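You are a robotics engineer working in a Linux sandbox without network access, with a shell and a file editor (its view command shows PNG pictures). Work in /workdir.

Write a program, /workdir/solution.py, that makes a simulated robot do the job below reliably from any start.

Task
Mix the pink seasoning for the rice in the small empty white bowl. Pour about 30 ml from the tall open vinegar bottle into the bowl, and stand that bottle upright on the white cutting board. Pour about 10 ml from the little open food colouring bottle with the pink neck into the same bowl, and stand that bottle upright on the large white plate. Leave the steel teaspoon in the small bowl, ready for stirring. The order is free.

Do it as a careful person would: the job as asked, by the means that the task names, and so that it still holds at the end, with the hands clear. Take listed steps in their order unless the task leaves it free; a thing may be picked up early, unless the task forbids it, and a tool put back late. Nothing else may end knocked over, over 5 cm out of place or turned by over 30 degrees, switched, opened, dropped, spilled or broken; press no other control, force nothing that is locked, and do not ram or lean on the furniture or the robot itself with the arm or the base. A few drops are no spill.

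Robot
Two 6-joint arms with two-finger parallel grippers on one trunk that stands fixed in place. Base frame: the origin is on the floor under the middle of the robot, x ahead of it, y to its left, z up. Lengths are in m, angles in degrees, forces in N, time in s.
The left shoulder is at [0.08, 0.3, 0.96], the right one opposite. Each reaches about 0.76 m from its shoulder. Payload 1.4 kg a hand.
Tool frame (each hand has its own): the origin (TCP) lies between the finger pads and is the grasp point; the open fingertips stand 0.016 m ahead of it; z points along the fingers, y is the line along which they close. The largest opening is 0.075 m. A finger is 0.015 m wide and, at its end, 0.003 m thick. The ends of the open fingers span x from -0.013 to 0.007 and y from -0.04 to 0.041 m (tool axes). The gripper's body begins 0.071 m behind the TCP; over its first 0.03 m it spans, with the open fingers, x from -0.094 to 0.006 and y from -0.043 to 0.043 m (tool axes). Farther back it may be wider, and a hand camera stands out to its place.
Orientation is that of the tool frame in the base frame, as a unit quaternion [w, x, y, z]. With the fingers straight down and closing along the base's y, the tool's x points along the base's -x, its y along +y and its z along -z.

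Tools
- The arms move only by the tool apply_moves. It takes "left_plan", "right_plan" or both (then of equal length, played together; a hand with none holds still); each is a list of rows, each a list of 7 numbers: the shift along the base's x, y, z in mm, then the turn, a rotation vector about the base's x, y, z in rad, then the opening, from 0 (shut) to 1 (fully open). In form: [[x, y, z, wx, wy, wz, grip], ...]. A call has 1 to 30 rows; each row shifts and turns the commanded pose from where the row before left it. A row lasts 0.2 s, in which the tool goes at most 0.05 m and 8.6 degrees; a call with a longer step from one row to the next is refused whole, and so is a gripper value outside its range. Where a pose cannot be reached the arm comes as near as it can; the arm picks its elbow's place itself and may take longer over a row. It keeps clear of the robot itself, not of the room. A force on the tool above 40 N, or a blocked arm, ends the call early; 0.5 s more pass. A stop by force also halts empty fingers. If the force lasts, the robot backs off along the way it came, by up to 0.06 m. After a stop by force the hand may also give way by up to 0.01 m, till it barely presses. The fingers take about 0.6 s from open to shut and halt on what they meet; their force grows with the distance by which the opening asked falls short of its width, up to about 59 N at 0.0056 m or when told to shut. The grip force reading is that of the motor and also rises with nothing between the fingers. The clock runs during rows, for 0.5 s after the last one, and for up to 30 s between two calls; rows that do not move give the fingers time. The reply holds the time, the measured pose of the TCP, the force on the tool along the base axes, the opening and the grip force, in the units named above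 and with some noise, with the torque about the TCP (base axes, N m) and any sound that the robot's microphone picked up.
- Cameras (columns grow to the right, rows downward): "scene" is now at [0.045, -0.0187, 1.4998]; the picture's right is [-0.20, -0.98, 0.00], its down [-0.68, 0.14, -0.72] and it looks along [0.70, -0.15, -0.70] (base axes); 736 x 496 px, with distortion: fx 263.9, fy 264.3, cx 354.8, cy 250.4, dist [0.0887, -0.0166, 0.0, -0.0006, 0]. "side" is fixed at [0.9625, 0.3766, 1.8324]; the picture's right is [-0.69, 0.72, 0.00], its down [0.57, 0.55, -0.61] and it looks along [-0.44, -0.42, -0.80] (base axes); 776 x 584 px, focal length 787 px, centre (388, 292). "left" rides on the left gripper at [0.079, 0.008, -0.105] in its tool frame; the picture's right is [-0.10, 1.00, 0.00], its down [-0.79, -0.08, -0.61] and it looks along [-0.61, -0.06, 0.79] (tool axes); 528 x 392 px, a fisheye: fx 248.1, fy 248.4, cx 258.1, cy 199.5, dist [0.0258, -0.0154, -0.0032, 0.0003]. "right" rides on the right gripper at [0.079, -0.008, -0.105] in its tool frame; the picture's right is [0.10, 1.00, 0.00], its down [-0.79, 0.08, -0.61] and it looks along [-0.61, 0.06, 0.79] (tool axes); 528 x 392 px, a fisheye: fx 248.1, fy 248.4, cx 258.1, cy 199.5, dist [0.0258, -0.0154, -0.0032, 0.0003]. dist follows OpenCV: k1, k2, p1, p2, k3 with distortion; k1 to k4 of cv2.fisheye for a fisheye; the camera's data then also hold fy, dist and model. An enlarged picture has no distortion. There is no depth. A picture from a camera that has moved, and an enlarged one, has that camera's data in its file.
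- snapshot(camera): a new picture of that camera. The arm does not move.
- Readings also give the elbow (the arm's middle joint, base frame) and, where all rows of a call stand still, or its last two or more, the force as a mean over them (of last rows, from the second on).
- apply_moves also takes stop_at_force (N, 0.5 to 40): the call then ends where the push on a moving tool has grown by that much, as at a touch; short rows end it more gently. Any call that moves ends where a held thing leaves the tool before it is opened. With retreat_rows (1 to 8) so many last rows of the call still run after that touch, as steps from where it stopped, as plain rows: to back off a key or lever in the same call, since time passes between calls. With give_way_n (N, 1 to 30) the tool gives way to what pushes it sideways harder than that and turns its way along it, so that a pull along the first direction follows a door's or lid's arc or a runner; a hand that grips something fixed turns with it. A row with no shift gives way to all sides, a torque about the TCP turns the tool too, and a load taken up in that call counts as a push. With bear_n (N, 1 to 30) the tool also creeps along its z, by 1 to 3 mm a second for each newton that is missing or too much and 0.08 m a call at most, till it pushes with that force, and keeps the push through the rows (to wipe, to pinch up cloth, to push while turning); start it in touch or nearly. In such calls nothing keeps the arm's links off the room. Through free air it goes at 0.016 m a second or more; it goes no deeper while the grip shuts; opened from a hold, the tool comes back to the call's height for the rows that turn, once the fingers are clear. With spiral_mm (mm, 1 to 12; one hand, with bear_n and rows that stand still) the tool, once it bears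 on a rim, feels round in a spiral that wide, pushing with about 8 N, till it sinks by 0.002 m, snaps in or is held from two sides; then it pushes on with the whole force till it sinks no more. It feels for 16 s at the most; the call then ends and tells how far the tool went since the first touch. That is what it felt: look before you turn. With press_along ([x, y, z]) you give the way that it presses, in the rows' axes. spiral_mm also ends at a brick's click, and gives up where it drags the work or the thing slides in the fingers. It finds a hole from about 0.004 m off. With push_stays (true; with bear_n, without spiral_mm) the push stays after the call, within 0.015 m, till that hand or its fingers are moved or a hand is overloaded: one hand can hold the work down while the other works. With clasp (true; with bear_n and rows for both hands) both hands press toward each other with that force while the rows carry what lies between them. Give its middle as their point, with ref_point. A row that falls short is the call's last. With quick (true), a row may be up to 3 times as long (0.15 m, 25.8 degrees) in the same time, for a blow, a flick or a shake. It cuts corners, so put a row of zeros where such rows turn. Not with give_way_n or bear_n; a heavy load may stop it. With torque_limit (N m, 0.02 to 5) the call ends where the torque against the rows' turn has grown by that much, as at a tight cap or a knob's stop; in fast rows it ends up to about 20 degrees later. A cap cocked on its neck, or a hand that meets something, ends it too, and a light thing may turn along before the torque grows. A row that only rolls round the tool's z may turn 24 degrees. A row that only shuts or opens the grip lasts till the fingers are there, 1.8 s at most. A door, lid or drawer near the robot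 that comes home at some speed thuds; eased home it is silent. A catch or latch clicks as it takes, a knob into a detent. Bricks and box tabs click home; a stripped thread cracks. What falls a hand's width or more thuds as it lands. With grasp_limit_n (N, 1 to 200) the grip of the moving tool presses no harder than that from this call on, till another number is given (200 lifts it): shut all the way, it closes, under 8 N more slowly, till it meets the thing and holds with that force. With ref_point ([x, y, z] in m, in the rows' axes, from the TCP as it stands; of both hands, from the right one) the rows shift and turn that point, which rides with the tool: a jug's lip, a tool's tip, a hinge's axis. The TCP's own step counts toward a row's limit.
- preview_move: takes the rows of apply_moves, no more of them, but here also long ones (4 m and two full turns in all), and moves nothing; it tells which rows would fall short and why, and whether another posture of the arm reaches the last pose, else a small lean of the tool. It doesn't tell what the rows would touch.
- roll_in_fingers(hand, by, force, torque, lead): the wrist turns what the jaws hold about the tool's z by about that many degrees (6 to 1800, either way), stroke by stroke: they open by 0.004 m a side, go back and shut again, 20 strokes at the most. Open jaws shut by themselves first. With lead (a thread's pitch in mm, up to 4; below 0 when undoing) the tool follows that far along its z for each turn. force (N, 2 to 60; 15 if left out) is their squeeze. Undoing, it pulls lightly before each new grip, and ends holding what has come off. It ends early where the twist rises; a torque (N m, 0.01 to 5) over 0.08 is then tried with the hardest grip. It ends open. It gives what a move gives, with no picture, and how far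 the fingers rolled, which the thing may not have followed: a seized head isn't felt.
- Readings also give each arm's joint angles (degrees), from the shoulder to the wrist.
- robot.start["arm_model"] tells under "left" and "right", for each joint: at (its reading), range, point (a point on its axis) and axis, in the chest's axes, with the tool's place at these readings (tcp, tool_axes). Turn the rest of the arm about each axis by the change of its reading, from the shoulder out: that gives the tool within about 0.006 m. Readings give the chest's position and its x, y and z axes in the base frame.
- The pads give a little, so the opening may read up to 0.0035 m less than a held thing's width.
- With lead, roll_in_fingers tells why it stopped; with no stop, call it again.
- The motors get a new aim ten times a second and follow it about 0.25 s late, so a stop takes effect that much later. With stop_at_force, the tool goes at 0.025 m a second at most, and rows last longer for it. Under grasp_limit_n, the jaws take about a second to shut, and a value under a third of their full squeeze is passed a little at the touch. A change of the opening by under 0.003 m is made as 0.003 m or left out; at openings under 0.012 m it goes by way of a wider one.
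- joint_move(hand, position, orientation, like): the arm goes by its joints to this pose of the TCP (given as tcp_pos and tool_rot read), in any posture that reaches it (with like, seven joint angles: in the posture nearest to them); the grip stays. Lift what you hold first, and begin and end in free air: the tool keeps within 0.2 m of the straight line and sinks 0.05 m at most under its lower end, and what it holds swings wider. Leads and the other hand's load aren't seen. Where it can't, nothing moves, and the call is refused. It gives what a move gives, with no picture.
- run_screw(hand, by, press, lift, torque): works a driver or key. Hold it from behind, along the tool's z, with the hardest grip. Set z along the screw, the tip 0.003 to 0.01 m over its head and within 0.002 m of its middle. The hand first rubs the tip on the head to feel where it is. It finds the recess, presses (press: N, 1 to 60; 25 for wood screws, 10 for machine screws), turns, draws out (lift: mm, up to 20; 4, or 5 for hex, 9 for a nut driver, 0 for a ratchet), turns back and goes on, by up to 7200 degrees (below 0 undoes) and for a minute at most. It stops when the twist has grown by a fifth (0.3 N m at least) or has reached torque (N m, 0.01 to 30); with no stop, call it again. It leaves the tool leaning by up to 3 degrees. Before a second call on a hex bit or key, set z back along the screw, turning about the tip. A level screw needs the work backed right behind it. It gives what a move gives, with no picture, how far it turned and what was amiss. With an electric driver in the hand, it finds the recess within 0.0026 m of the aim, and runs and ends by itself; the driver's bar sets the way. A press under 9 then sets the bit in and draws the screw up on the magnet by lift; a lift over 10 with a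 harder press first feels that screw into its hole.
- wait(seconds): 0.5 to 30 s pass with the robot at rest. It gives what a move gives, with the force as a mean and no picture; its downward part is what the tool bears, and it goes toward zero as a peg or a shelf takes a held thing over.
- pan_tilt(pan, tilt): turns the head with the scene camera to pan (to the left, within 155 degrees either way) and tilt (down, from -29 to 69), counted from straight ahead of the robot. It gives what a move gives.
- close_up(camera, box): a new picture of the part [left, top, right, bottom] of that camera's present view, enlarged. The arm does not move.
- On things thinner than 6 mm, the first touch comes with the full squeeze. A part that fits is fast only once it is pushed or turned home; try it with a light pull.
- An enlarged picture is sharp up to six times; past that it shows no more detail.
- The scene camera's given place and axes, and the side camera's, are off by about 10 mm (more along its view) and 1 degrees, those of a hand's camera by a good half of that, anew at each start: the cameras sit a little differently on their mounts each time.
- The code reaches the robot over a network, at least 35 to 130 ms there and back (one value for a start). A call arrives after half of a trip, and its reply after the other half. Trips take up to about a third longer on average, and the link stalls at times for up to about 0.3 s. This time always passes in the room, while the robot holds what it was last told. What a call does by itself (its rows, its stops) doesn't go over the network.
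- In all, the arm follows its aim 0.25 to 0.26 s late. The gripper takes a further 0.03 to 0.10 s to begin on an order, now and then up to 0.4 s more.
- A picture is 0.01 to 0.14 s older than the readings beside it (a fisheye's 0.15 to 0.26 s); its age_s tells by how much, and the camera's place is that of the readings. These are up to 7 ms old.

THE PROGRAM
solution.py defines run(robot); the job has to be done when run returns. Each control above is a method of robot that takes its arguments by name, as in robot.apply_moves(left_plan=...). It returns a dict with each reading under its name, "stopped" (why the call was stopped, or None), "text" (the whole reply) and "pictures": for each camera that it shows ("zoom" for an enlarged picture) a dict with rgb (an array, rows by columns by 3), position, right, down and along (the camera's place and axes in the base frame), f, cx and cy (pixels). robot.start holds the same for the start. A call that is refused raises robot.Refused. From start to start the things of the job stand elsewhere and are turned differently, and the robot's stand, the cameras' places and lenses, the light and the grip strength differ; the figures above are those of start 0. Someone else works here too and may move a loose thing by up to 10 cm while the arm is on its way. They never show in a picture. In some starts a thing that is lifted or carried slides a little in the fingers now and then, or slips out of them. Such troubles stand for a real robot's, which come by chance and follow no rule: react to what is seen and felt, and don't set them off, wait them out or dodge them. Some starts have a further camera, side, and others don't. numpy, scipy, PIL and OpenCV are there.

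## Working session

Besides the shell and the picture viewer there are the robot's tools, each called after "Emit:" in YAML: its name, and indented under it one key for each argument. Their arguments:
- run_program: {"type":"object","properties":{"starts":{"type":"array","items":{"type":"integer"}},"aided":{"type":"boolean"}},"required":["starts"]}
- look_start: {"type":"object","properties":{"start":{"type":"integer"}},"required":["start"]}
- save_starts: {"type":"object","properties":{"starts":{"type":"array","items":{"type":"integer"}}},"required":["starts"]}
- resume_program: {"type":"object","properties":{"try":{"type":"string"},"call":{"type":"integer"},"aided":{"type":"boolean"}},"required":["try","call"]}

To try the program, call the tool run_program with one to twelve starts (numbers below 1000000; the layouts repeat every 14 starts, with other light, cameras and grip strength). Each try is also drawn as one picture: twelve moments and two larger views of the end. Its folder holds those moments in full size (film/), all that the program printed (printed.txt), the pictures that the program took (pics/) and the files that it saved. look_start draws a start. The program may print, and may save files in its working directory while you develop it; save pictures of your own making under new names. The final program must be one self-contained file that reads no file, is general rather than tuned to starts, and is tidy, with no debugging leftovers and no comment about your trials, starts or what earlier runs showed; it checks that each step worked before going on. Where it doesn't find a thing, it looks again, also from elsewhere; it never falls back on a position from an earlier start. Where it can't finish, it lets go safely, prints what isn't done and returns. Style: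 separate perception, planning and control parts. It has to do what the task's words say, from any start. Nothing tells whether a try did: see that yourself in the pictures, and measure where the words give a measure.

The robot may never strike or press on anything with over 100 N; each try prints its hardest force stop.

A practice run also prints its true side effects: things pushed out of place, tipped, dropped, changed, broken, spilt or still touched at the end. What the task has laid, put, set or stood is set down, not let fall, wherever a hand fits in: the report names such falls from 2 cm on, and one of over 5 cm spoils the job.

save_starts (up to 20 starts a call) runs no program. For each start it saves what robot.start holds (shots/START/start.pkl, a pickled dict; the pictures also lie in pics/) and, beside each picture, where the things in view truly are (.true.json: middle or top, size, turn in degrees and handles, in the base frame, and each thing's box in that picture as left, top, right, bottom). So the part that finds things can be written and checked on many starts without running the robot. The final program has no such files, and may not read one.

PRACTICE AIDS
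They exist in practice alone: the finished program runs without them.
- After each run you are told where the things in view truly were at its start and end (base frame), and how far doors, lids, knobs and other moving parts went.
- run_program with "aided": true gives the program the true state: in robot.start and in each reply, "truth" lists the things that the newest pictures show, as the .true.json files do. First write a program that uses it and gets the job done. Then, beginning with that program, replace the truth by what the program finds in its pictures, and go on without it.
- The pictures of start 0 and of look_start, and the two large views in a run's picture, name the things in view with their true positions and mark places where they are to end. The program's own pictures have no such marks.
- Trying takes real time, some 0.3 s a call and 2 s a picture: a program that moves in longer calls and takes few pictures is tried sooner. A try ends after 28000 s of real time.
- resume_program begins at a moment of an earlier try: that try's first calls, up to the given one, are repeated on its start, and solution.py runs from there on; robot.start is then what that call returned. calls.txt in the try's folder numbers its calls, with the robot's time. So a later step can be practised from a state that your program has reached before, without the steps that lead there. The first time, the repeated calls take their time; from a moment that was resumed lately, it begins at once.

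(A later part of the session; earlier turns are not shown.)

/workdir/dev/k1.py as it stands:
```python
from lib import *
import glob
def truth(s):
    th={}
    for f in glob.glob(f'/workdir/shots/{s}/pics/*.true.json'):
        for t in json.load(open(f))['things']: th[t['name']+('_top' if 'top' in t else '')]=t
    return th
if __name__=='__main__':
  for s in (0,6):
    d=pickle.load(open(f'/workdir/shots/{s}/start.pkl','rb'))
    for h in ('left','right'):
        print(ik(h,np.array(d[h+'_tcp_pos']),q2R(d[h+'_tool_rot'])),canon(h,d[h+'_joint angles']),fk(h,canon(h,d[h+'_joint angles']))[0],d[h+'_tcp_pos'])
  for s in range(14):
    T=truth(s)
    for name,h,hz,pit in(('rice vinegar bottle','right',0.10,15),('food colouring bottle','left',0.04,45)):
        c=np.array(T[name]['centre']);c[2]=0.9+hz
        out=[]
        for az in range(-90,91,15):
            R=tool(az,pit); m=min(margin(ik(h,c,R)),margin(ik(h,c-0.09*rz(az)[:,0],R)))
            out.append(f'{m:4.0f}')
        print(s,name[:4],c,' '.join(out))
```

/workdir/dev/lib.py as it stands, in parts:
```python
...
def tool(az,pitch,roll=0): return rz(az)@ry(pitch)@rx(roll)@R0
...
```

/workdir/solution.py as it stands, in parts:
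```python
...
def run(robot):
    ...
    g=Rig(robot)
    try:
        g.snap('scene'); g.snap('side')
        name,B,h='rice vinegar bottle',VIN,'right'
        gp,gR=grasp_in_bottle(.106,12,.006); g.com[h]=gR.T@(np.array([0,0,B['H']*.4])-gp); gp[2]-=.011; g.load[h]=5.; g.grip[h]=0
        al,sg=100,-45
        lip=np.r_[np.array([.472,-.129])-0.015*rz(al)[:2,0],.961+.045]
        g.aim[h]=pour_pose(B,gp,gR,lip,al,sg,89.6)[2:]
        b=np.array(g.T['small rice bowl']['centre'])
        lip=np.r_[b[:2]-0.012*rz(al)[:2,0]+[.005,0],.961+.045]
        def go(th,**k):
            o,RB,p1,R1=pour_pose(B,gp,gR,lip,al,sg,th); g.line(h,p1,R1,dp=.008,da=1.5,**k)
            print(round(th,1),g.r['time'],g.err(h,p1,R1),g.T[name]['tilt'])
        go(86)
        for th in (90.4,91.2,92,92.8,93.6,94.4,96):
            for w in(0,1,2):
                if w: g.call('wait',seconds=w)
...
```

View /workdir/view/a.png

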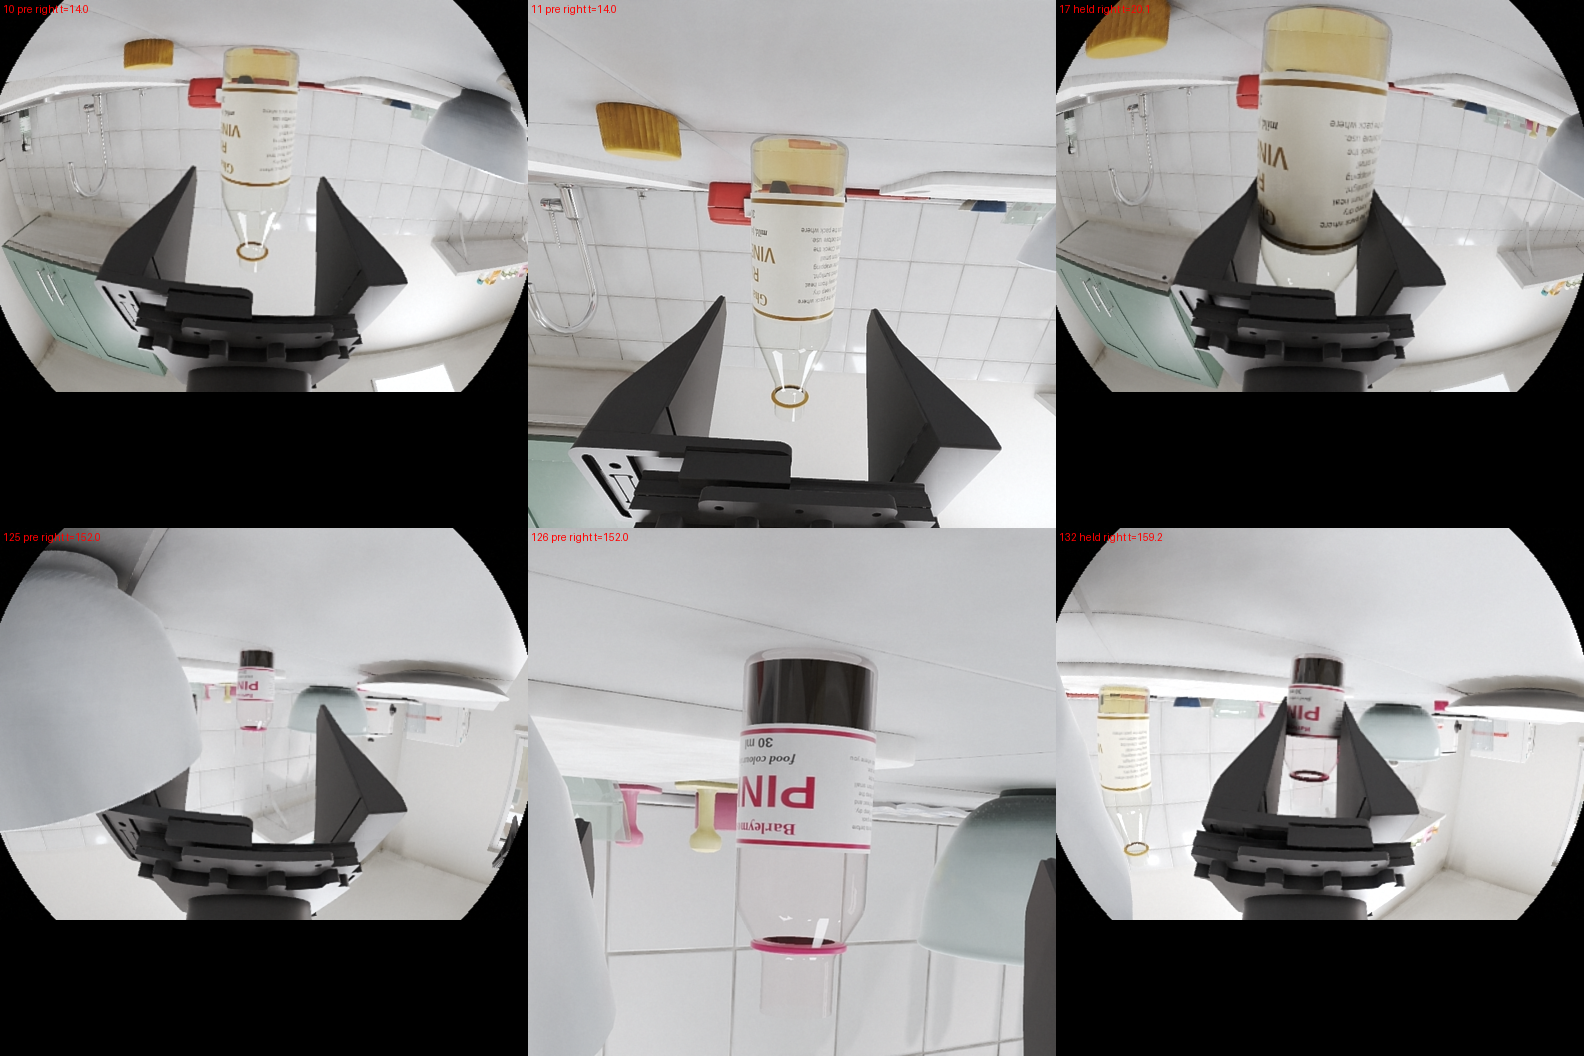

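View /workdir/view/b.png

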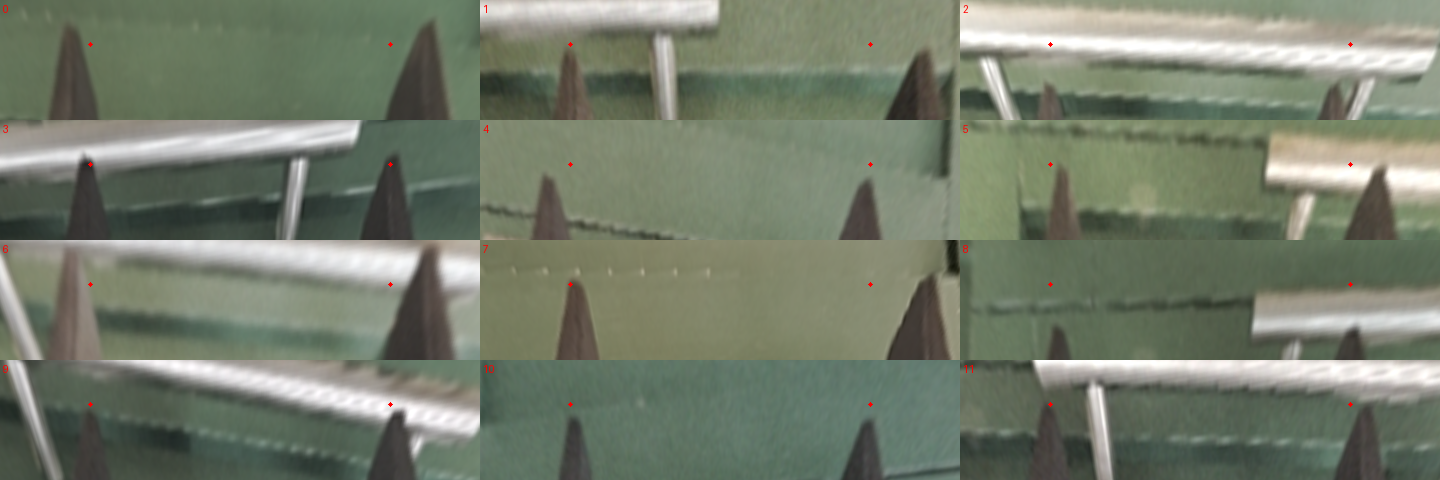

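```bash
mkdir -p /workdir/dev/parts; cd /workdir/dev/parts; cat > 00_head.py <<'E'
"""Mix the pink rice seasoning: dose two bottles into the bowl, put them away, add the spoon.

Parts: the things, geometry, perception, planning, control and the job itself.
Lengths are in m, angles in degrees, volumes in ml. Poses are 4x4 matrices, and most functions
take whole stacks of them.
"""
from dataclasses import dataclass

import cv2
import numpy as np
from numpy.linalg import inv, norm
from scipy.ndimage import gaussian_filter1d, map_coordinates
from scipy.optimize import least_squares
from scipy.spatial.transform import Rotation


class Setback(Exception):
    """A step did not work; the job looks again and repeats it."""


class GiveUp(Exception):
    """The job cannot be finished."""


# ======================================================================================
# The things
# ======================================================================================

COUNTER = 0.900
BOARD_SIZE, BOARD_TOP = np.array([0.234, 0.350]), 0.011
PLATE_RADIUS, PLATE_RIM, PLATE_FLAT, PLATE_TOP = 0.100, 0.019, 0.058, 0.006
BOWL_RADIUS, BOWL_RIM, BOWL_FLOOR = 0.0583, 0.059, 0.008
SPOON_LENGTH = 0.140


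@dataclass(frozen=True)
class Bottle:
    name: str
    radius: float
    height: float
    mouth: float          # radius of the lip
    ring: tuple           # radius and height of the coloured neck ring
    stripes: tuple        # heights of the label's two stripes
    weight: float         # N
    squeeze: float        # N
    grip_at: tuple        # where the TCP holds it: beyond its axis, above its foot
    pitches: tuple        # tool pitches that keep the camera off the counter and the neck free
    dose: float
    yield_per_degree: float
    goal: str


COLOURING = Bottle("colouring", 0.016, 0.086, 0.009, (0.0105, 0.072), (0.020, 0.046), 0.8, 30,
                   (-0.002, 0.044), (33, 37), 10.0, 2.0, "plate")
VINEGAR = Bottle("vinegar", 0.029, 0.198, 0.013, (0.0148, 0.180), (0.036, 0.100), 4.8, 200,
                 (0.005, 0.100), (14, 20, 26), 30.0, 16.0, "board")

# What a thing takes up, as upright rings in its own frame: x, height, ring radius, thickness.
BULK = {
    "vinegar": [(0, z, 0, t) for z, t in ((0.015, 0.032), (0.04, 0.031), (0.065, 0.031),
                                          (0.09, 0.031), (0.115, 0.030), (0.14, 0.024),
                                          (0.165, 0.018), (0.186, 0.018))],
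    "colouring": [(0, z, 0, t) for z, t in ((0.009, 0.018), (0.03, 0.018), (0.05, 0.017),
                                            (0.068, 0.013), (0.079, 0.011))],
    "bowl": [(0, z, r, 0.005) for r, z in ((0.056, 0.057), (0.054, 0.047), (0.051, 0.036),
                                           (0.047, 0.025), (0.040, 0.015), (0.030, 0.007))],
    "plate": [(0, 0.015, 0.096, 0.005), (0, 0.010, 0.084, 0.006), (0, 0.005, 0.071, 0.006)],
    "spoon": [(0.012, 0.002, 0, 0.012), (0.031, 0.002, 0, 0.013)]
             + [(x, 0.007, 0, 0.007) for x in (0.055, 0.075, 0.095, 0.115, 0.133)],
    "yellow cap": [(0, 0.008, 0.008, 0.010)],
    "pink cap": [(0, 0.008, 0.004, 0.010)],
}


E
cat > 10_geometry.py <<'E'
# ======================================================================================
# Geometry
# ======================================================================================

X, Y, Z = range(3)
HANDS = ("left", "right")
SHOULDER = {"left": np.array([0.06, 0.3, 0.96]), "right": np.array([0.06, -0.3, 0.96])}
UPPER_ARM, FOREARM, WRIST, FLANGE = 0.264, (0.245, 0.060), 0.074, (0.044, 0.0, 0.1663)
JOINT_MIN = np.array([-140, -88, 2, -88, -88, -118])
JOINT_MAX = np.array([140, 118, 175, 88, 88, 118])
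OPENING = 0.075


def shift(x=0.0, y=0.0, z=0.0):
    offset = np.stack(np.broadcast_arrays(x, y, z), -1)
    pose = np.tile(np.eye(4), offset.shape[:-1] + (1, 1))
    pose[..., :3, 3] = offset
    return pose


def turn(axis, degrees):
    angle = np.radians(degrees)
    i, j = (axis + 1) % 3, (axis + 2) % 3
    pose = np.tile(np.eye(4), np.shape(angle) + (1, 1))
    pose[..., i, i] = pose[..., j, j] = np.cos(angle)
    pose[..., j, i], pose[..., i, j] = np.sin(angle), -np.sin(angle)
    return pose


LEVEL_TOOL = turn(Y, 90)  # fingers along +x, camera below


def place(pose):
    return pose[..., :3, 3]


def carry(pose, points):
    """The points of a frame, in the frame that its pose is given in."""
    return points @ np.swapaxes(pose[..., :3, :3], -1, -2) + pose[..., None, :3, 3]


def heading(vector):
    return np.degrees(np.arctan2(vector[..., 1], vector[..., 0]))


def tilt(pose):
    return np.degrees(np.arccos(np.clip(pose[..., 2, 2], -1, 1)))


def apart(a, b):
    """Distance of two poses over the counter."""
    return norm(place(a)[..., :2] - place(b)[..., :2], axis=-1)


def step_between(a, b):
    """Shift and rotation vector (rad) that lead from pose a to pose b."""
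    return place(b) - place(a), Rotation.from_matrix(b[:3, :3] @ a[:3, :3].T).as_rotvec()


def stepped(pose, move, spin):
    result = shift(*move) @ pose
    result[:3, :3] = Rotation.from_rotvec(spin).as_matrix() @ pose[:3, :3]
    return result


def circle(radius, z, degrees):
    angle = np.radians(degrees)
    return np.stack(np.broadcast_arrays(radius * np.cos(angle), radius * np.sin(angle), z), -1)


def grid(*axes):
    """All combinations of the given values, one flat array for each axis."""
    return [values.ravel() for values in np.meshgrid(*axes, indexing="ij")]


def links(hand, joints):
    """Poses of the forearm, the wrist and the tool."""
    q = np.moveaxis(joints, -1, 0)
    forearm = (shift(*SHOULDER[hand]) @ turn(Z, q[0]) @ shift(0.02) @ turn(Y, q[1])
               @ shift(z=UPPER_ARM) @ turn(Y, q[2] - 90))
    wrist = forearm @ shift(FOREARM[0], 0, FOREARM[1]) @ turn(Y, q[3]) @ shift(WRIST)
    return forearm, wrist, wrist @ turn(Z, q[4]) @ turn(X, q[5]) @ LEVEL_TOOL @ shift(*FLANGE)


def joints_for(hand, tool):
    """Joint angles for a tool pose, and the room left to the limits (degrees, or half mm)."""
    wrist = place(tool @ inv(shift(*FLANGE))) - SHOULDER[hand]
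    yaw = heading(wrist)
    local = turn(Z, -yaw) @ tool @ LEVEL_TOOL.T
    pitch = np.arctan2(-local[..., 2, 0], local[..., 0, 0])
    swing = np.arcsin(np.clip(local[..., 1, 0], -1, 1))
    roll = np.arctan2(-local[..., 1, 2], local[..., 1, 1])
    out = norm(wrist[..., :2], axis=-1) - 0.02 - WRIST * np.cos(pitch)
    up = wrist[..., 2] + WRIST * np.sin(pitch)
    span, forearm = np.hypot(out, up), np.hypot(*FOREARM)
    cosine = (span ** 2 + UPPER_ARM ** 2 - forearm ** 2) / (2 * span * UPPER_ARM)
    rise = np.arctan2(up, out) + np.arccos(np.clip(cosine, -1, 1))
    dip = (np.arctan2(FOREARM[1], FOREARM[0])
           - np.arctan2(up - UPPER_ARM * np.sin(rise), out - UPPER_ARM * np.cos(rise)))
    joints = np.stack([yaw, *np.degrees([np.pi / 2 - rise, dip + rise, pitch - dip, swing, roll])], -1)
    room = np.minimum(joints - JOINT_MIN, JOINT_MAX - joints).min(-1)
    return joints, np.minimum(room, (UPPER_ARM + forearm - span) * 500)


def hand_balls(opening):
    """Balls (x, y, z, radius) in the tool frame that cover the gripper and its camera."""
    finger = ((0, 0.011, 0.005), (-0.003, 0, 0.007), (-0.002, -0.015, 0.008), (-0.018, -0.015, 0.008),
              (-0.004, -0.032, 0.011), (-0.033, -0.03, 0.008), (-0.006, -0.052, 0.015),
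              (-0.03, -0.052, 0.013), (-0.055, -0.05, 0.011), (-0.082, -0.055, 0.009))
    return np.array([(x, side * (opening / 2 + 0.8 * r), z, r) for side in (1, -1) for x, z, r in finger]
                    + [(x, y, -0.076, 0.015) for x in (-0.083, -0.057, -0.031, -0.005)
                       for y in (-0.032, 0, 0.032)]
                    + [(-0.044, 0, z, 0.034) for z in (-0.105, -0.14, -0.175)]
                    + [(x, 0, -0.12, 0.011) for x in (0, 0.02, 0.04, 0.06)]
                    + [(0.087, 0, -0.116, 0.021)])


WRIST_BALLS = np.array([(0, 0, 0.055, 0.042), (-0.04, 0, 0.01, 0.04), (-WRIST, 0, 0, 0.045)])
FOREARM_BALLS = np.array([(FOREARM[0] * t, 0, FOREARM[1] * t, 0.045) for t in (0, 0.2, 0.4, 0.6, 0.8)])


E
cat > 30_planning.py <<'E'
# ======================================================================================
# Planning
# ======================================================================================

HEADINGS = np.arange(-180, 180, 7.5)
APPROACH_SLOPE = 32          # the hand comes down on a bottle this steeply
STATIONS = (0.13, 0.06, 0.0)  # where it stops and looks on the way in
HOVER = 0.075                # a held thing starts and ends its travel this high
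POUR_ENTRY, POUR_END = 45, 97
EXTRA_CARRY = 2.0            # cost of standing a bottle down and taking it up once more
SPOON_GRIP, SPOON_OPENING = 0.078, 0.040


@dataclass
class Load:
    """A thing in the hand, with its pose in the tool frame."""
    name: str
    hold: np.ndarray
    width: float

    def tool_for(self, pose):
        return pose @ inv(self.hold)


@dataclass
class Pour:
    """A way to tip a bottle about its lip. Its fields may be arrays of candidates."""
    bottle: Bottle
    bowl: np.ndarray
    toward: float   # heading of the mouth
    twist: float    # 0 with the hand on top of the bottle
    above: float    # height of the lip over the rim

    def lip(self):
        return (shift(*place(self.bowl)) @ turn(Z, self.toward)
                @ shift(-0.006, 0, BOWL_RIM + self.above))

    def pose(self, angle):
        lift = self.bottle.height * 0.5 * np.clip(np.cos(np.radians(angle)) - 0.26, 0, 1)
        return (self.lip() @ shift(z=lift) @ turn(Y, angle)
                @ shift(-self.bottle.mouth, 0, -self.bottle.height) @ turn(Z, self.twist))


def bottle_load(bottle, pitch):
    grip = shift(bottle.grip_at[0], 0, bottle.grip_at[1]) @ turn(Y, pitch) @ LEVEL_TOOL
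    return Load(bottle.name, inv(grip), 2 * bottle.radius)


def stand_off(stand, distance):
    """The frame of a standing bottle, drawn back along the way that the hand comes in."""
    slope = np.radians(APPROACH_SLOPE)
    return stand @ shift(-np.cos(slope) * distance, 0, np.sin(slope) * distance)


def park_pose(hand):
    outward = turn(Z, 60 if hand == "left" else -60)
    return shift(*SHOULDER[hand]) @ outward @ shift(0.38, 0, 0.22) @ turn(Y, 12) @ LEVEL_TOOL


def on_board(board, points, margin):
    local = carry(inv(board), points)
    return (np.abs(local[..., :2]) < BOARD_SIZE / 2 - margin).all(-1)


def cheapest(cost):
    index = np.unravel_index(np.argmin(cost), cost.shape)
    return cost[index], index


class Planner:
    """Chooses poses and routes for one hand among the things, whose poses it is given."""

    def __init__(self, hand, things, eye):
        self.hand, self.things, self.eye = hand, things, eye

    def without(self, *names):
        return Planner(self.hand, {k: v for k, v in self.things.items() if k not in names}, self.eye)

    # ---- costs ----

    def arm_balls(self, joints, opening):
        parts = (FOREARM_BALLS, WRIST_BALLS, hand_balls(opening))
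        centres = [carry(pose, balls[:, :3]) for pose, balls in zip(links(self.hand, joints), parts)]
        return np.concatenate(centres, -2), np.concatenate(parts)[:, 3]

    def gap_to_things(self, centres, radii):
        x, y, z = np.moveaxis(centres.astype(np.float32), -1, 0)
        gap = np.full(x.shape, np.inf, np.float32)
        for name in self.things.keys() & BULK.keys():
            for along, height, ring, thickness in BULK[name]:
                cx, cy, cz = place(self.things[name] @ shift(along, 0, height)).tolist()
                out = np.sqrt((x - cx) ** 2 + (y - cy) ** 2) - ring
                np.minimum(gap, np.sqrt(out ** 2 + (z - cz) ** 2) - thickness, out=gap)
        return (gap - radii).min(-1)

    def gap_to_counter(self, centres, radii):
        ground = COUNTER + BOARD_TOP * on_board(self.things["board"], centres, -0.02)
        return (centres[..., 2] - ground - radii).min(-1)

    @staticmethod
    def load_balls(load, tools):
        balls = np.array([(x, 0, z, thickness) for x, z, _, thickness in BULK[load.name]])
        return carry(tools @ load.hold, balls[:, :3]), balls[:, 3]

    @staticmethod
    def tightness(gap, scale, least=0.0):
        return np.where(gap > least, 3 * np.exp(-np.maximum(gap, 0) / scale), np.inf)

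    def cost(self, tools, opening, load=None, low_tips=False):
        """Cost of ways (..., step, 4, 4): it grows near obstacles and joint limits."""
        joints, room = joints_for(self.hand, tools)
        cost = self.tightness(room.min(-1), 7, least=2)
        able = np.isfinite(cost)
        if able.any():
            centres, radii = self.arm_balls(joints[able], opening)
            gap = self.gap_to_things(centres, radii)
            if load:
                gap = np.minimum(gap, self.gap_to_things(*self.load_balls(load, tools[able])))
            solid = radii > (0.0085 if low_tips else 0)
            under = self.gap_to_counter(centres[..., solid, :], radii[solid])
            cost[able] += (self.tightness(gap.min(-1), 0.012, least=0.002)
                           + self.tightness(under.min(-1), 0.006))
        return cost

    # ---- bottles ----

    def stands(self, load, spots):
        """Poses (spot, heading) in which the hand takes or leaves a bottle, and their costs."""
        stands = shift(*np.transpose(spots))[:, None] @ turn(Z, HEADINGS)
        free = self.without(load.name)
        way_in = stand_off(stands[..., None, :, :], np.array([0, 0.03, 0.06, 0.095, STATIONS[0]]))
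        way_up = shift(z=np.array([0.035, HOVER])) @ stands[..., None, :, :]
        cost = free.cost(load.tool_for(np.concatenate([way_in, way_up], -3)), OPENING)
        aslant = (HEADINGS - heading(spots - SHOULDER[self.hand])[:, None] + 180) % 360 - 180
        return stands, cost + 0.3 * (aslant / 60) ** 2

    def pick(self, load):
        stands, cost = self.stands(load, place(self.things[load.name])[None])
        cost, index = cheapest(cost)
        return cost, stands[index]

    def goal_spots(self, bottle):
        """Spots on the bottle's board or plate, and what each costs for being near the edge."""
        if bottle.goal == "board":
            x, y = grid(np.arange(-0.07, 0.071, 0.014), np.arange(-0.1, 0.101, 0.025))
            spare, top = BOARD_SIZE[0] / 2 - np.abs(x) - bottle.radius, BOARD_TOP
        else:
            x, y = grid(*[np.arange(-0.024, 0.025, 0.008)] * 2)
            spare, top = PLATE_FLAT - np.hypot(x, y) - bottle.radius, PLATE_TOP
        spots = carry(self.things[bottle.goal], np.stack([x, y, top + 0 * x], -1))
        return spots[spare > 0.015], self.tightness(spare[spare > 0.015], 0.012)

    def put(self, bottle, load):
        spots, edge = self.goal_spots(bottle)
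        stands, cost = self.stands(load, spots)
        crowd = self.without(bottle.name, bottle.goal).gap_to_things(spots[:, None], bottle.radius)
        cost, index = cheapest(cost + (edge + self.tightness(crowd, 0.012, least=0.015))[:, None])
        return cost, stands[index]

    def put_for(self, other, bottle, load):
        """A free spot on the counter from which the other hand can take the bottle on."""
        x, y = grid(np.arange(0.43, 0.65, 0.03), np.arange(-0.2, 0.3, 0.03))
        spots = np.stack([x, y, COUNTER + 0 * x], -1)
        gap = self.without(bottle.name).gap_to_things(spots[:, None] + [0, 0, 0.01], bottle.radius)
        free = (gap > 0.025) & ~on_board(self.things["board"], spots, -bottle.radius - 0.025)
        for name, radius in (("plate", PLATE_RADIUS), ("bowl", BOWL_RADIUS)):
            free &= apart(shift(x, y), self.things[name]) > radius + bottle.radius + 0.025
        if not free.any():
            return np.inf, None
        stands, cost = self.stands(load, spots[free])
        onward = other.stands(bottle_load(bottle, bottle.pitches[0]), spots[free])[1].min(-1)
        cost, index = cheapest(cost + onward[:, None])
        return cost, stands[index]

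    def pour(self, bottle, load):
        """A pour that keeps the hand off the bowl and the stream, and the pool in sight."""
        choices = grid(HEADINGS, np.arange(-60, 61, 10), (0.032, 0.042, 0.052, 0.062))
        pours = Pour(bottle, self.things["bowl"], *(values[:, None] for values in choices))
        tools = load.tool_for(pours.pose(np.array([POUR_ENTRY, 60, 75, 86, POUR_END])))
        cost = self.without(load.name).cost(tools, load.width, load)
        able = np.flatnonzero(np.isfinite(cost))
        centres, radii = self.arm_balls(joints_for(self.hand, tools[able, 2:4])[0], load.width)
        to_lip = centres[:, 1] - place(pours.lip())[able]
        to_lip[..., 2] = np.maximum(to_lip[..., 2], 0)
        cost[able] += self.tightness((norm(to_lip, axis=-1) - radii).min(-1), 0.006, least=0.004)
        hidden = self.pool_hidden(centres[:, 0], radii)
        cost[able] += 6 * hidden ** 2 + 20 * choices[2][able]
        cost, index = cheapest(cost)
        return cost, Pour(bottle, self.things["bowl"], *(values[index] for values in choices))

    def pool_hidden(self, centres, radii):
        """The part of the pool's edge that the balls hide from the scene camera."""
        bowl = place(self.things["bowl"])
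        sights = bowl + circle(0.038, 0.017, heading(bowl - self.eye) + np.arange(-110, 111, 10)) - self.eye
        offsets = centres - self.eye
        along = offsets @ (sights / norm(sights, axis=-1, keepdims=True)).T
        aside = (offsets ** 2).sum(-1, keepdims=True) - along ** 2
        return (aside < (radii[:, None] + 0.006) ** 2).any(-2).mean(-1)

    # ---- spoon ----

    def lay(self, load):
        """The spoon's pose in the bowl: scoop on the floor, handle just over the rim."""
        toward, slope, roll = grid(HEADINGS, (39, 44, 49), np.arange(-40, 41, 10))
        poses = (shift(*place(self.things["bowl"])) @ turn(Z, toward) @ shift(-0.014, 0, BOWL_FLOOR + 0.004)
                 @ turn(Y, -slope) @ turn(X, roll) @ shift(z=-0.008))
        tools = load.tool_for(shift(z=np.array([0, 0.03, HOVER])) @ poses[:, None])
        cost = self.without("spoon").cost(tools, 0.02) + (slope - 39) * 0.04 + (roll / 40) ** 2
        cost, index = cheapest(cost)
        return cost, poses[index]

    def take_spoon(self):
        """A grip on the handle, fingertips on the counter, with which the spoon can be laid."""
        best = np.inf, None
        for toward, pitch in zip(*grid((0, 180), np.arange(46, 111, 8))):
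            lean = np.array([-12, -6, 0, 6, 12])
            grips = (shift(SPOON_GRIP) @ turn(X, lean) @ turn(Z, toward) @ turn(Y, pitch) @ LEVEL_TOOL
                     @ shift(z=-0.016))
            tools = shift(z=np.array([0, 0.03, HOVER])) @ (self.things["spoon"] @ grips)[:, None]
            cost = self.without("spoon").cost(tools, SPOON_OPENING, low_tips=True)
            cost, index = cheapest(cost + (lean / 10) ** 2 + ((pitch - 80) / 50) ** 2)
            if cost < best[0]:
                load = Load("spoon", inv(grips[index]), 0.006)
                best = min(best, (cost + self.lay(load)[0], load), key=lambda option: option[0])
        return best

    # ---- travel ----

    def route(self, start, goal, opening, load=None, most_tilt=180):
        """Joint angles from start to goal, by way of poses above them and nearer the shoulder."""
        up, back = grid((0, 0.04, 0.08, 0.13, 0.19), (0, 0.08, 0.16))
        ends, vias = [], []
        for end in (start, goal):
            inward = circle(-back, up, heading(place(end) - SHOULDER[self.hand]))
            joints, room = joints_for(self.hand, shift(*inward.T) @ end)
            ends.append(joints[0])
            vias.append(joints[room > min(room[0], 3) - 1e-6])
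        first, second = grid(range(len(vias[0])), range(len(vias[1])))
        corners = np.stack(np.broadcast_arrays(ends[0], vias[0][first], vias[1][second], ends[1]), 1)
        legs = [corners[:, [k]] + (corners[:, [k + 1]] - corners[:, [k]]) * np.linspace(0, 1, count)[:, None]
                for k, count in enumerate((6, 24, 6))]
        joints = np.concatenate(legs, 1)
        free = self.without(load.name) if load else self
        centres, radii = free.arm_balls(joints, opening)
        tools = links(self.hand, joints)[2]
        gap = np.minimum(free.gap_to_things(centres, radii), free.gap_to_counter(centres, radii))
        cost = np.abs(np.diff(corners, axis=1)).max(-1).sum(-1) / 100
        if load:
            held = self.load_balls(load, tools)
            gap = np.minimum(gap, np.minimum(free.gap_to_things(*held), free.gap_to_counter(*held)))
            cost += np.maximum(tilt(tools @ load.hold).max(-1) - most_tilt, 0) * 0.1
        least = min(gap[0, 0], gap[0, -1], 0.008) - 0.004
        cost += 3 * self.tightness(gap.min(-1), 0.015, least) + 6 * np.exp(-np.maximum(gap, 0) / 0.02).mean(-1)
        cost, index = cheapest(cost)
        if not np.isfinite(cost):
            raise Setback(f"no free way for the {self.hand} arm")
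        return corners[index]


@dataclass
class Errand:
    """One grip on a bottle: which hand takes it, how, and whether that hand is to pour."""
    cost: float
    hand: str
    load: Load
    stand: np.ndarray
    pours: bool


def plan_errand(planners, bottle, to_pour):
    """The next grip on a bottle. Where one hand cannot do all, it passes the bottle on."""
    options = []
    for hand, planner in planners.items():
        for pitch in bottle.pitches:
            load = bottle_load(bottle, pitch)
            rest = min(planner.put(bottle, load)[0], 2 * EXTRA_CARRY if to_pour else np.inf)
            rest += planner.pour(bottle, load)[0] if to_pour else 0
            options.append((hand, load, *planner.pick(load), rest))
    errands = []
    for hand, load, cost, stand, rest in options:
        passed_on = 2 * EXTRA_CARRY + min(option[-1] for option in options if option[0] != hand)
        errands.append(Errand(cost + min(rest, passed_on), hand, load, stand, to_pour and rest <= passed_on))
    return min(errands, key=lambda errand: errand.cost)


E
cd ..; cat > build.py <<'E'
import glob,sys
def source(extra=()):
    s=''.join(open(f).read() for f in sorted(glob.glob('/workdir/dev/parts/*.py')))
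    return s.rstrip()+'\n'+''.join('\n'+open('/workdir/dev/'+e).read() for e in extra)
def load():
    open('/workdir/dev/sol.py','w').write(source()); import importlib,sol; return importlib.reload(sol)
if __name__=='__main__': open('/workdir/solution.py','w').write(source(sys.argv[1:]))
E
cat > p1.py <<'E'
import build,time,sys; S=build.load(); from sol import *
from k1 import truth
def world(T):
    W={}
    for k,n in(('vinegar','rice vinegar bottle'),('colouring','food colouring bottle'),('bowl','small rice bowl'),('yellow cap','vinegar cap'),('pink cap','colouring cap')):
        if n in T: W[k]=shift(*T[n]['centre'][:2],.9)
    W['plate']=shift(*T['serving plate_top']['top'][:2],.9)
    W['board']=shift(*T['board_top']['top'][:2],.9)@turn(Z,T['board_top']['yaw']+90)
    W['spoon']=shift(*T['teaspoon']['centre'][:2],.9)@turn(Z,T['teaspoon']['yaw'])@shift(-.07)
    return W
EYE=np.array([.043,0,1.494])
if __name__=='__main__':
  for s in range(14):
    T=truth(s); W=world(T); t=time.time(); print(s,{k:place(v)[:2].round(2).tolist() for k,v in W.items() if 'cap' not in k},T['teaspoon']['yaw'],T['board_top']['yaw'])
    for B in(COLOURING,VINEGAR):
        P={h:Planner(h,W,EYE) for h in HANDS}
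        for h in HANDS:
            o=[]
            for p in B.pitches:
                L=bottle_load(B,p); c,pr=P[h].pour(B,L); k,st=P[h].pick(L); o.append(f'p{p}: {k:.1f}@{heading(st[:3,0]):.0f} {c:.1f}({pr.toward:.0f},{pr.twist},{pr.above*1000:.0f}) {P[h].put(B,L)[0]:.1f}')
            if B is COLOURING or h=='right': print('    ',B.name[:3],h[0],' | '.join(o))
        W=dict(W); W[B.name]=W[B.goal]@shift(z=.006)
    print('    spoon',[round(float(Planner(h,W|{'spoon':W['spoon']@shift(.07)@turn(Z,a)@shift(-.07)},EYE).take_spoon()[0]),1) for a in(0,180) for h in HANDS],round(time.time()-t,1))
E
python3 p1.py
```

```text
0 {'vinegar': [0.63, -0.23], 'colouring': [0.62, -0.04], 'bowl': [0.5, -0.04], 'plate': [0.57, 0.22], 'board': [0.82, -0.02], 'spoon': [0.52, -0.19]} -162.0 -88.0
     col l p33: inf@-180 4.3(75,-50,62) 0.4 | p37: inf@-180 4.4(75,-50,62) 0.3
     col r p33: inf@-180 3.0(112,-30,62) inf | p37: 3.3@38 3.3(-75,40,62) inf
     vin r p14: 0.1@23 2.0(112,-30,62) inf | p20: 0.0@23 2.0(112,-30,62) inf | p26: 0.0@15 2.1(112,-30,62) inf
    spoon [inf, 3.4, inf, 2.4] 0.5
1 {'vinegar': [0.53, -0.28], 'colouring': [0.42, 0.02], 'bowl': [0.55, -0.12], 'plate': [0.44, 0.2], 'board': [0.76, -0.07], 'spoon': [0.38, -0.33]} 92.0 -88.0
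     col l p33: 0.4@-30 inf(-180,-60,32) 0.5 | p37: 0.1@-38 inf(-180,-60,32) 0.3
     col r p33: 0.4@45 2.7(-82,40,62) 0.7 | p37: 0.1@45 3.0(-82,40,62) 1.0
     vin r p14: 0.3@38 2.1(105,-30,62) 0.8 | p20: 0.2@38 2.2(105,-30,62) 1.7 | p26: 0.1@30 2.3(105,-40,62) inf
    spoon [inf, 2.7, inf, 2.8] 0.7
2 {'vinegar': [0.57, -0.22], 'colouring': [0.48, 0.13], 'bowl': [0.53, -0.01], 'plate': [0.52, 0.27], 'board': [0.76, 0.03], 'spoon': [0.35, 0.13]} -75.0 -88.0
     col l p33: 0.8@-45 3.6(75,-50,62) 0.4 | p37: 0.6@-45 4.1(75,-50,62) 0.3
     col r p33: 1.8@68 3.5(112,-40,62) inf | p37: 1.2@30 4.1(-82,50,62) inf
     vin r p14: 0.1@7 2.2(112,-40,62) 1.5 | p20: 0.0@7 2.3(112,-40,62) inf | p26: 0.0@7 2.4(112,-40,62) inf
    spoon [2.5, 4.9, 4.6, 3.7] 0.7
3 {'vinegar': [0.55, -0.33], 'colouring': [0.55, 0.04], 'bowl': [0.52, -0.13], 'plate': [0.44, 0.23], 'board': [0.76, -0.02], 'spoon': [0.42, -0.09]} -89.0 -88.0
     col l p33: 0.4@-7 9.8(60,-60,52) 0.5 | p37: 0.1@-7 inf(-180,-60,32) 0.3
     col r p33: 0.6@23 2.5(98,-40,62) 1.5 | p37: 0.4@30 2.6(98,-40,62) 2.7
     vin r p14: 0.1@0 2.0(105,-30,62) 1.9 | p20: 0.0@0 2.0(105,-30,62) 4.4 | p26: 0.0@0 2.0(105,-30,62) inf
    spoon [inf, 3.3, inf, 3.5] 0.8
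4 {'vinegar': [0.69, -0.32], 'colouring': [0.42, 0.05], 'bowl': [0.57, -0.04], 'plate': [0.49, 0.27], 'board': [0.82, -0.02], 'spoon': [0.44, -0.19]} -1.0 -88.0
     col l p33: 0.3@-30 5.0(82,-60,62) 0.4 | p37: 0.1@-30 5.9(82,-60,62) 0.3
     col r p33: 0.4@38 3.5(120,-50,62) inf | p37: 0.1@38 4.3(-45,60,62) inf
     vin r p14: 0.1@-7 2.4(105,-50,62) inf | p20: 0.1@-7 2.4(105,-50,62) inf | p26: 0.6@0 2.5(105,-50,62) inf
    spoon [inf, 2.8, inf, 5.0] 0.6
5 {'vinegar': [0.44, -0.27], 'colouring': [0.58, 0.13], 'bowl': [0.54, -0.01], 'plate': [0.52, 0.27], 'board': [0.76, 0.03], 'spoon': [0.45, -0.04]} -143.0 -88.0
     col l p33: 0.7@-60 3.8(75,-50,62) 0.4 | p37: 0.5@-7 4.2(75,-50,62) 0.3
     col r p33: inf@-180 3.6(-75,50,62) inf | p37: inf@-180 4.1(-82,50,62) inf
     vin r p14: 0.1@-7 2.3(112,-40,62) 1.5 | p20: 0.0@7 2.3(112,-40,62) inf | p26: 0.0@7 2.4(112,-40,62) inf
    spoon [6.3, 4.3, 6.0, 2.6] 0.7
6 {'vinegar': [0.58, -0.21], 'colouring': [0.56, 0.08], 'bowl': [0.52, -0.06], 'plate': [0.43, 0.37], 'board': [0.76, 0.03], 'spoon': [0.39, 0.0]} 97.0 -88.0
     col l p33: 0.5@-45 4.8(-158,60,62) 0.5 | p37: 0.2@-38 5.4(82,-60,62) 0.3
     col r p33: 1.7@30 2.8(105,-40,62) inf | p37: 2.0@30 2.9(112,-40,62) inf
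     vin r p14: 0.1@15 2.0(112,-30,62) 2.2 | p20: 0.0@15 2.1(112,-30,62) inf | p26: 0.0@7 2.2(105,-40,62) inf
    spoon [5.7, 4.5, 2.7, 4.5] 0.7
7 {'vinegar': [0.69, -0.27], 'colouring': [0.65, 0.0], 'bowl': [0.56, -0.14], 'plate': [0.49, 0.26], 'board': [0.82, -0.02], 'spoon': [0.42, 0.04]} -98.0 -88.0
     col l p33: inf@-180 inf(-180,-60,32) 0.4 | p37: inf@-180 inf(-180,-60,32) 0.3
     col r p33: inf@-180 2.6(98,-50,62) inf | p37: inf@-180 2.8(105,-50,62) inf
     vin r p14: 0.1@7 2.2(98,-40,62) inf | p20: 0.1@7 2.2(98,-40,62) inf | p26: 0.5@7 2.3(98,-40,62) inf
    spoon [6.0, 4.1, inf, 2.9] 0.6
8 {'vinegar': [0.44, -0.18], 'colouring': [0.58, 0.12], 'bowl': [0.52, -0.05], 'plate': [0.47, 0.38], 'board': [0.76, 0.03], 'spoon': [0.41, 0.02]} -90.0 -88.0
     col l p33: 0.4@-23 4.8(75,-50,62) 0.4 | p37: 0.1@-23 5.1(82,-60,62) 0.3
     col r p33: inf@-180 3.3(112,-40,62) inf | p37: inf@-180 3.6(-60,40,62) inf
     vin r p14: 0.1@30 2.1(112,-30,62) 1.9 | p20: 0.0@23 2.2(112,-30,62) inf | p26: 0.0@23 2.3(112,-40,62) inf
    spoon [4.9, 4.6, 6.7, 3.7] 0.7
9 {'vinegar': [0.56, -0.1], 'colouring': [0.39, 0.06], 'bowl': [0.52, 0.06], 'plate': [0.52, 0.27], 'board': [0.76, 0.03], 'spoon': [0.41, -0.18]} 81.0 -88.0
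     col l p33: 0.4@-23 2.9(-105,40,62) 0.4 | p37: 0.1@-23 3.0(-112,40,62) 0.3
     col r p33: 0.5@23 4.7(-68,50,62) inf | p37: 0.2@23 5.4(-82,60,62) inf
     vin r p14: 0.2@53 2.4(120,-50,62) 1.4 | p20: 0.1@45 2.4(120,-50,62) inf | p26: 0.1@38 2.7(128,-50,62) inf
    spoon [7.2, 2.8, inf, 5.4] 0.6
10 {'vinegar': [0.53, -0.26], 'colouring': [0.51, 0.0], 'bowl': [0.6, -0.11], 'plate': [0.46, 0.21], 'board': [0.82, -0.02], 'spoon': [0.45, -0.12]} 101.0 -88.0
     col l p33: 0.4@-23 inf(-180,-60,32) 0.4 | p37: 0.1@-23 inf(-180,-60,32) 0.3
     col r p33: 0.5@7 3.7(-98,60,62) 1.2 | p37: 0.3@7 4.0(-98,60,62) 1.9
     vin r p14: 0.1@7 2.4(105,-40,62) inf | p20: 0.0@7 2.4(98,-50,62) inf | p26: 0.0@7 2.5(98,-50,62) inf
    spoon [inf, 3.5, 8.7, 5.1] 0.6
11 {'vinegar': [0.57, -0.29], 'colouring': [0.38, 0.19], 'bowl': [0.53, 0.06], 'plate': [0.52, 0.32], 'board': [0.76, 0.08], 'spoon': [0.42, -0.02]} 111.0 -88.0
     col l p33: 0.4@0 2.7(-112,40,62) 0.4 | p37: 0.2@-7 3.0(-112,40,62) 0.3
     col r p33: 0.4@53 4.9(158,-60,62) inf | p37: 0.2@53 5.1(-82,60,62) inf
     vin r p14: 0.2@-23 2.4(120,-50,62) 2.9 | p20: 0.1@-15 2.5(120,-50,62) inf | p26: 0.0@0 2.7(120,-50,62) inf
    spoon [3.9, 3.9, 2.8, 6.0] 0.7
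12 {'vinegar': [0.55, -0.15], 'colouring': [0.47, 0.05], 'bowl': [0.6, -0.03], 'plate': [0.49, 0.23], 'board': [0.82, -0.02], 'spoon': [0.41, -0.18]} 89.0 -88.0
     col l p33: 0.5@-30 8.1(-128,60,62) 0.4 | p37: 0.2@-38 inf(-180,-60,32) 0.3
     col r p33: 0.5@30 4.6(-90,60,62) inf | p37: 0.2@38 5.5(-98,60,62) inf
     vin r p14: 0.2@38 2.4(112,-50,62) inf | p20: 0.1@30 2.5(105,-50,62) inf | p26: 0.1@30 2.8(105,-60,62) inf
    spoon [inf, 2.9, inf, 5.7] 0.6
13 {'vinegar': [0.38, -0.24], 'colouring': [0.57, 0.08], 'bowl': [0.53, -0.08], 'plate': [0.52, 0.27], 'board': [0.76, 0.03], 'spoon': [0.39, -0.15]} 90.0 -88.0
     col l p33: 0.4@-15 5.5(75,-60,62) 0.4 | p37: 0.1@-15 6.2(75,-60,62) 0.3
     col r p33: 1.3@30 2.6(105,-40,62) inf | p37: 2.3@30 2.8(105,-40,62) inf
     vin r p14: 0.2@30 2.0(105,-30,62) 2.9 | p20: 0.1@7 2.1(105,-30,62) inf | p26: 0.0@7 2.2(105,-30,62) inf
    spoon [inf, 2.8, 5.1, 4.0] 0.7
```

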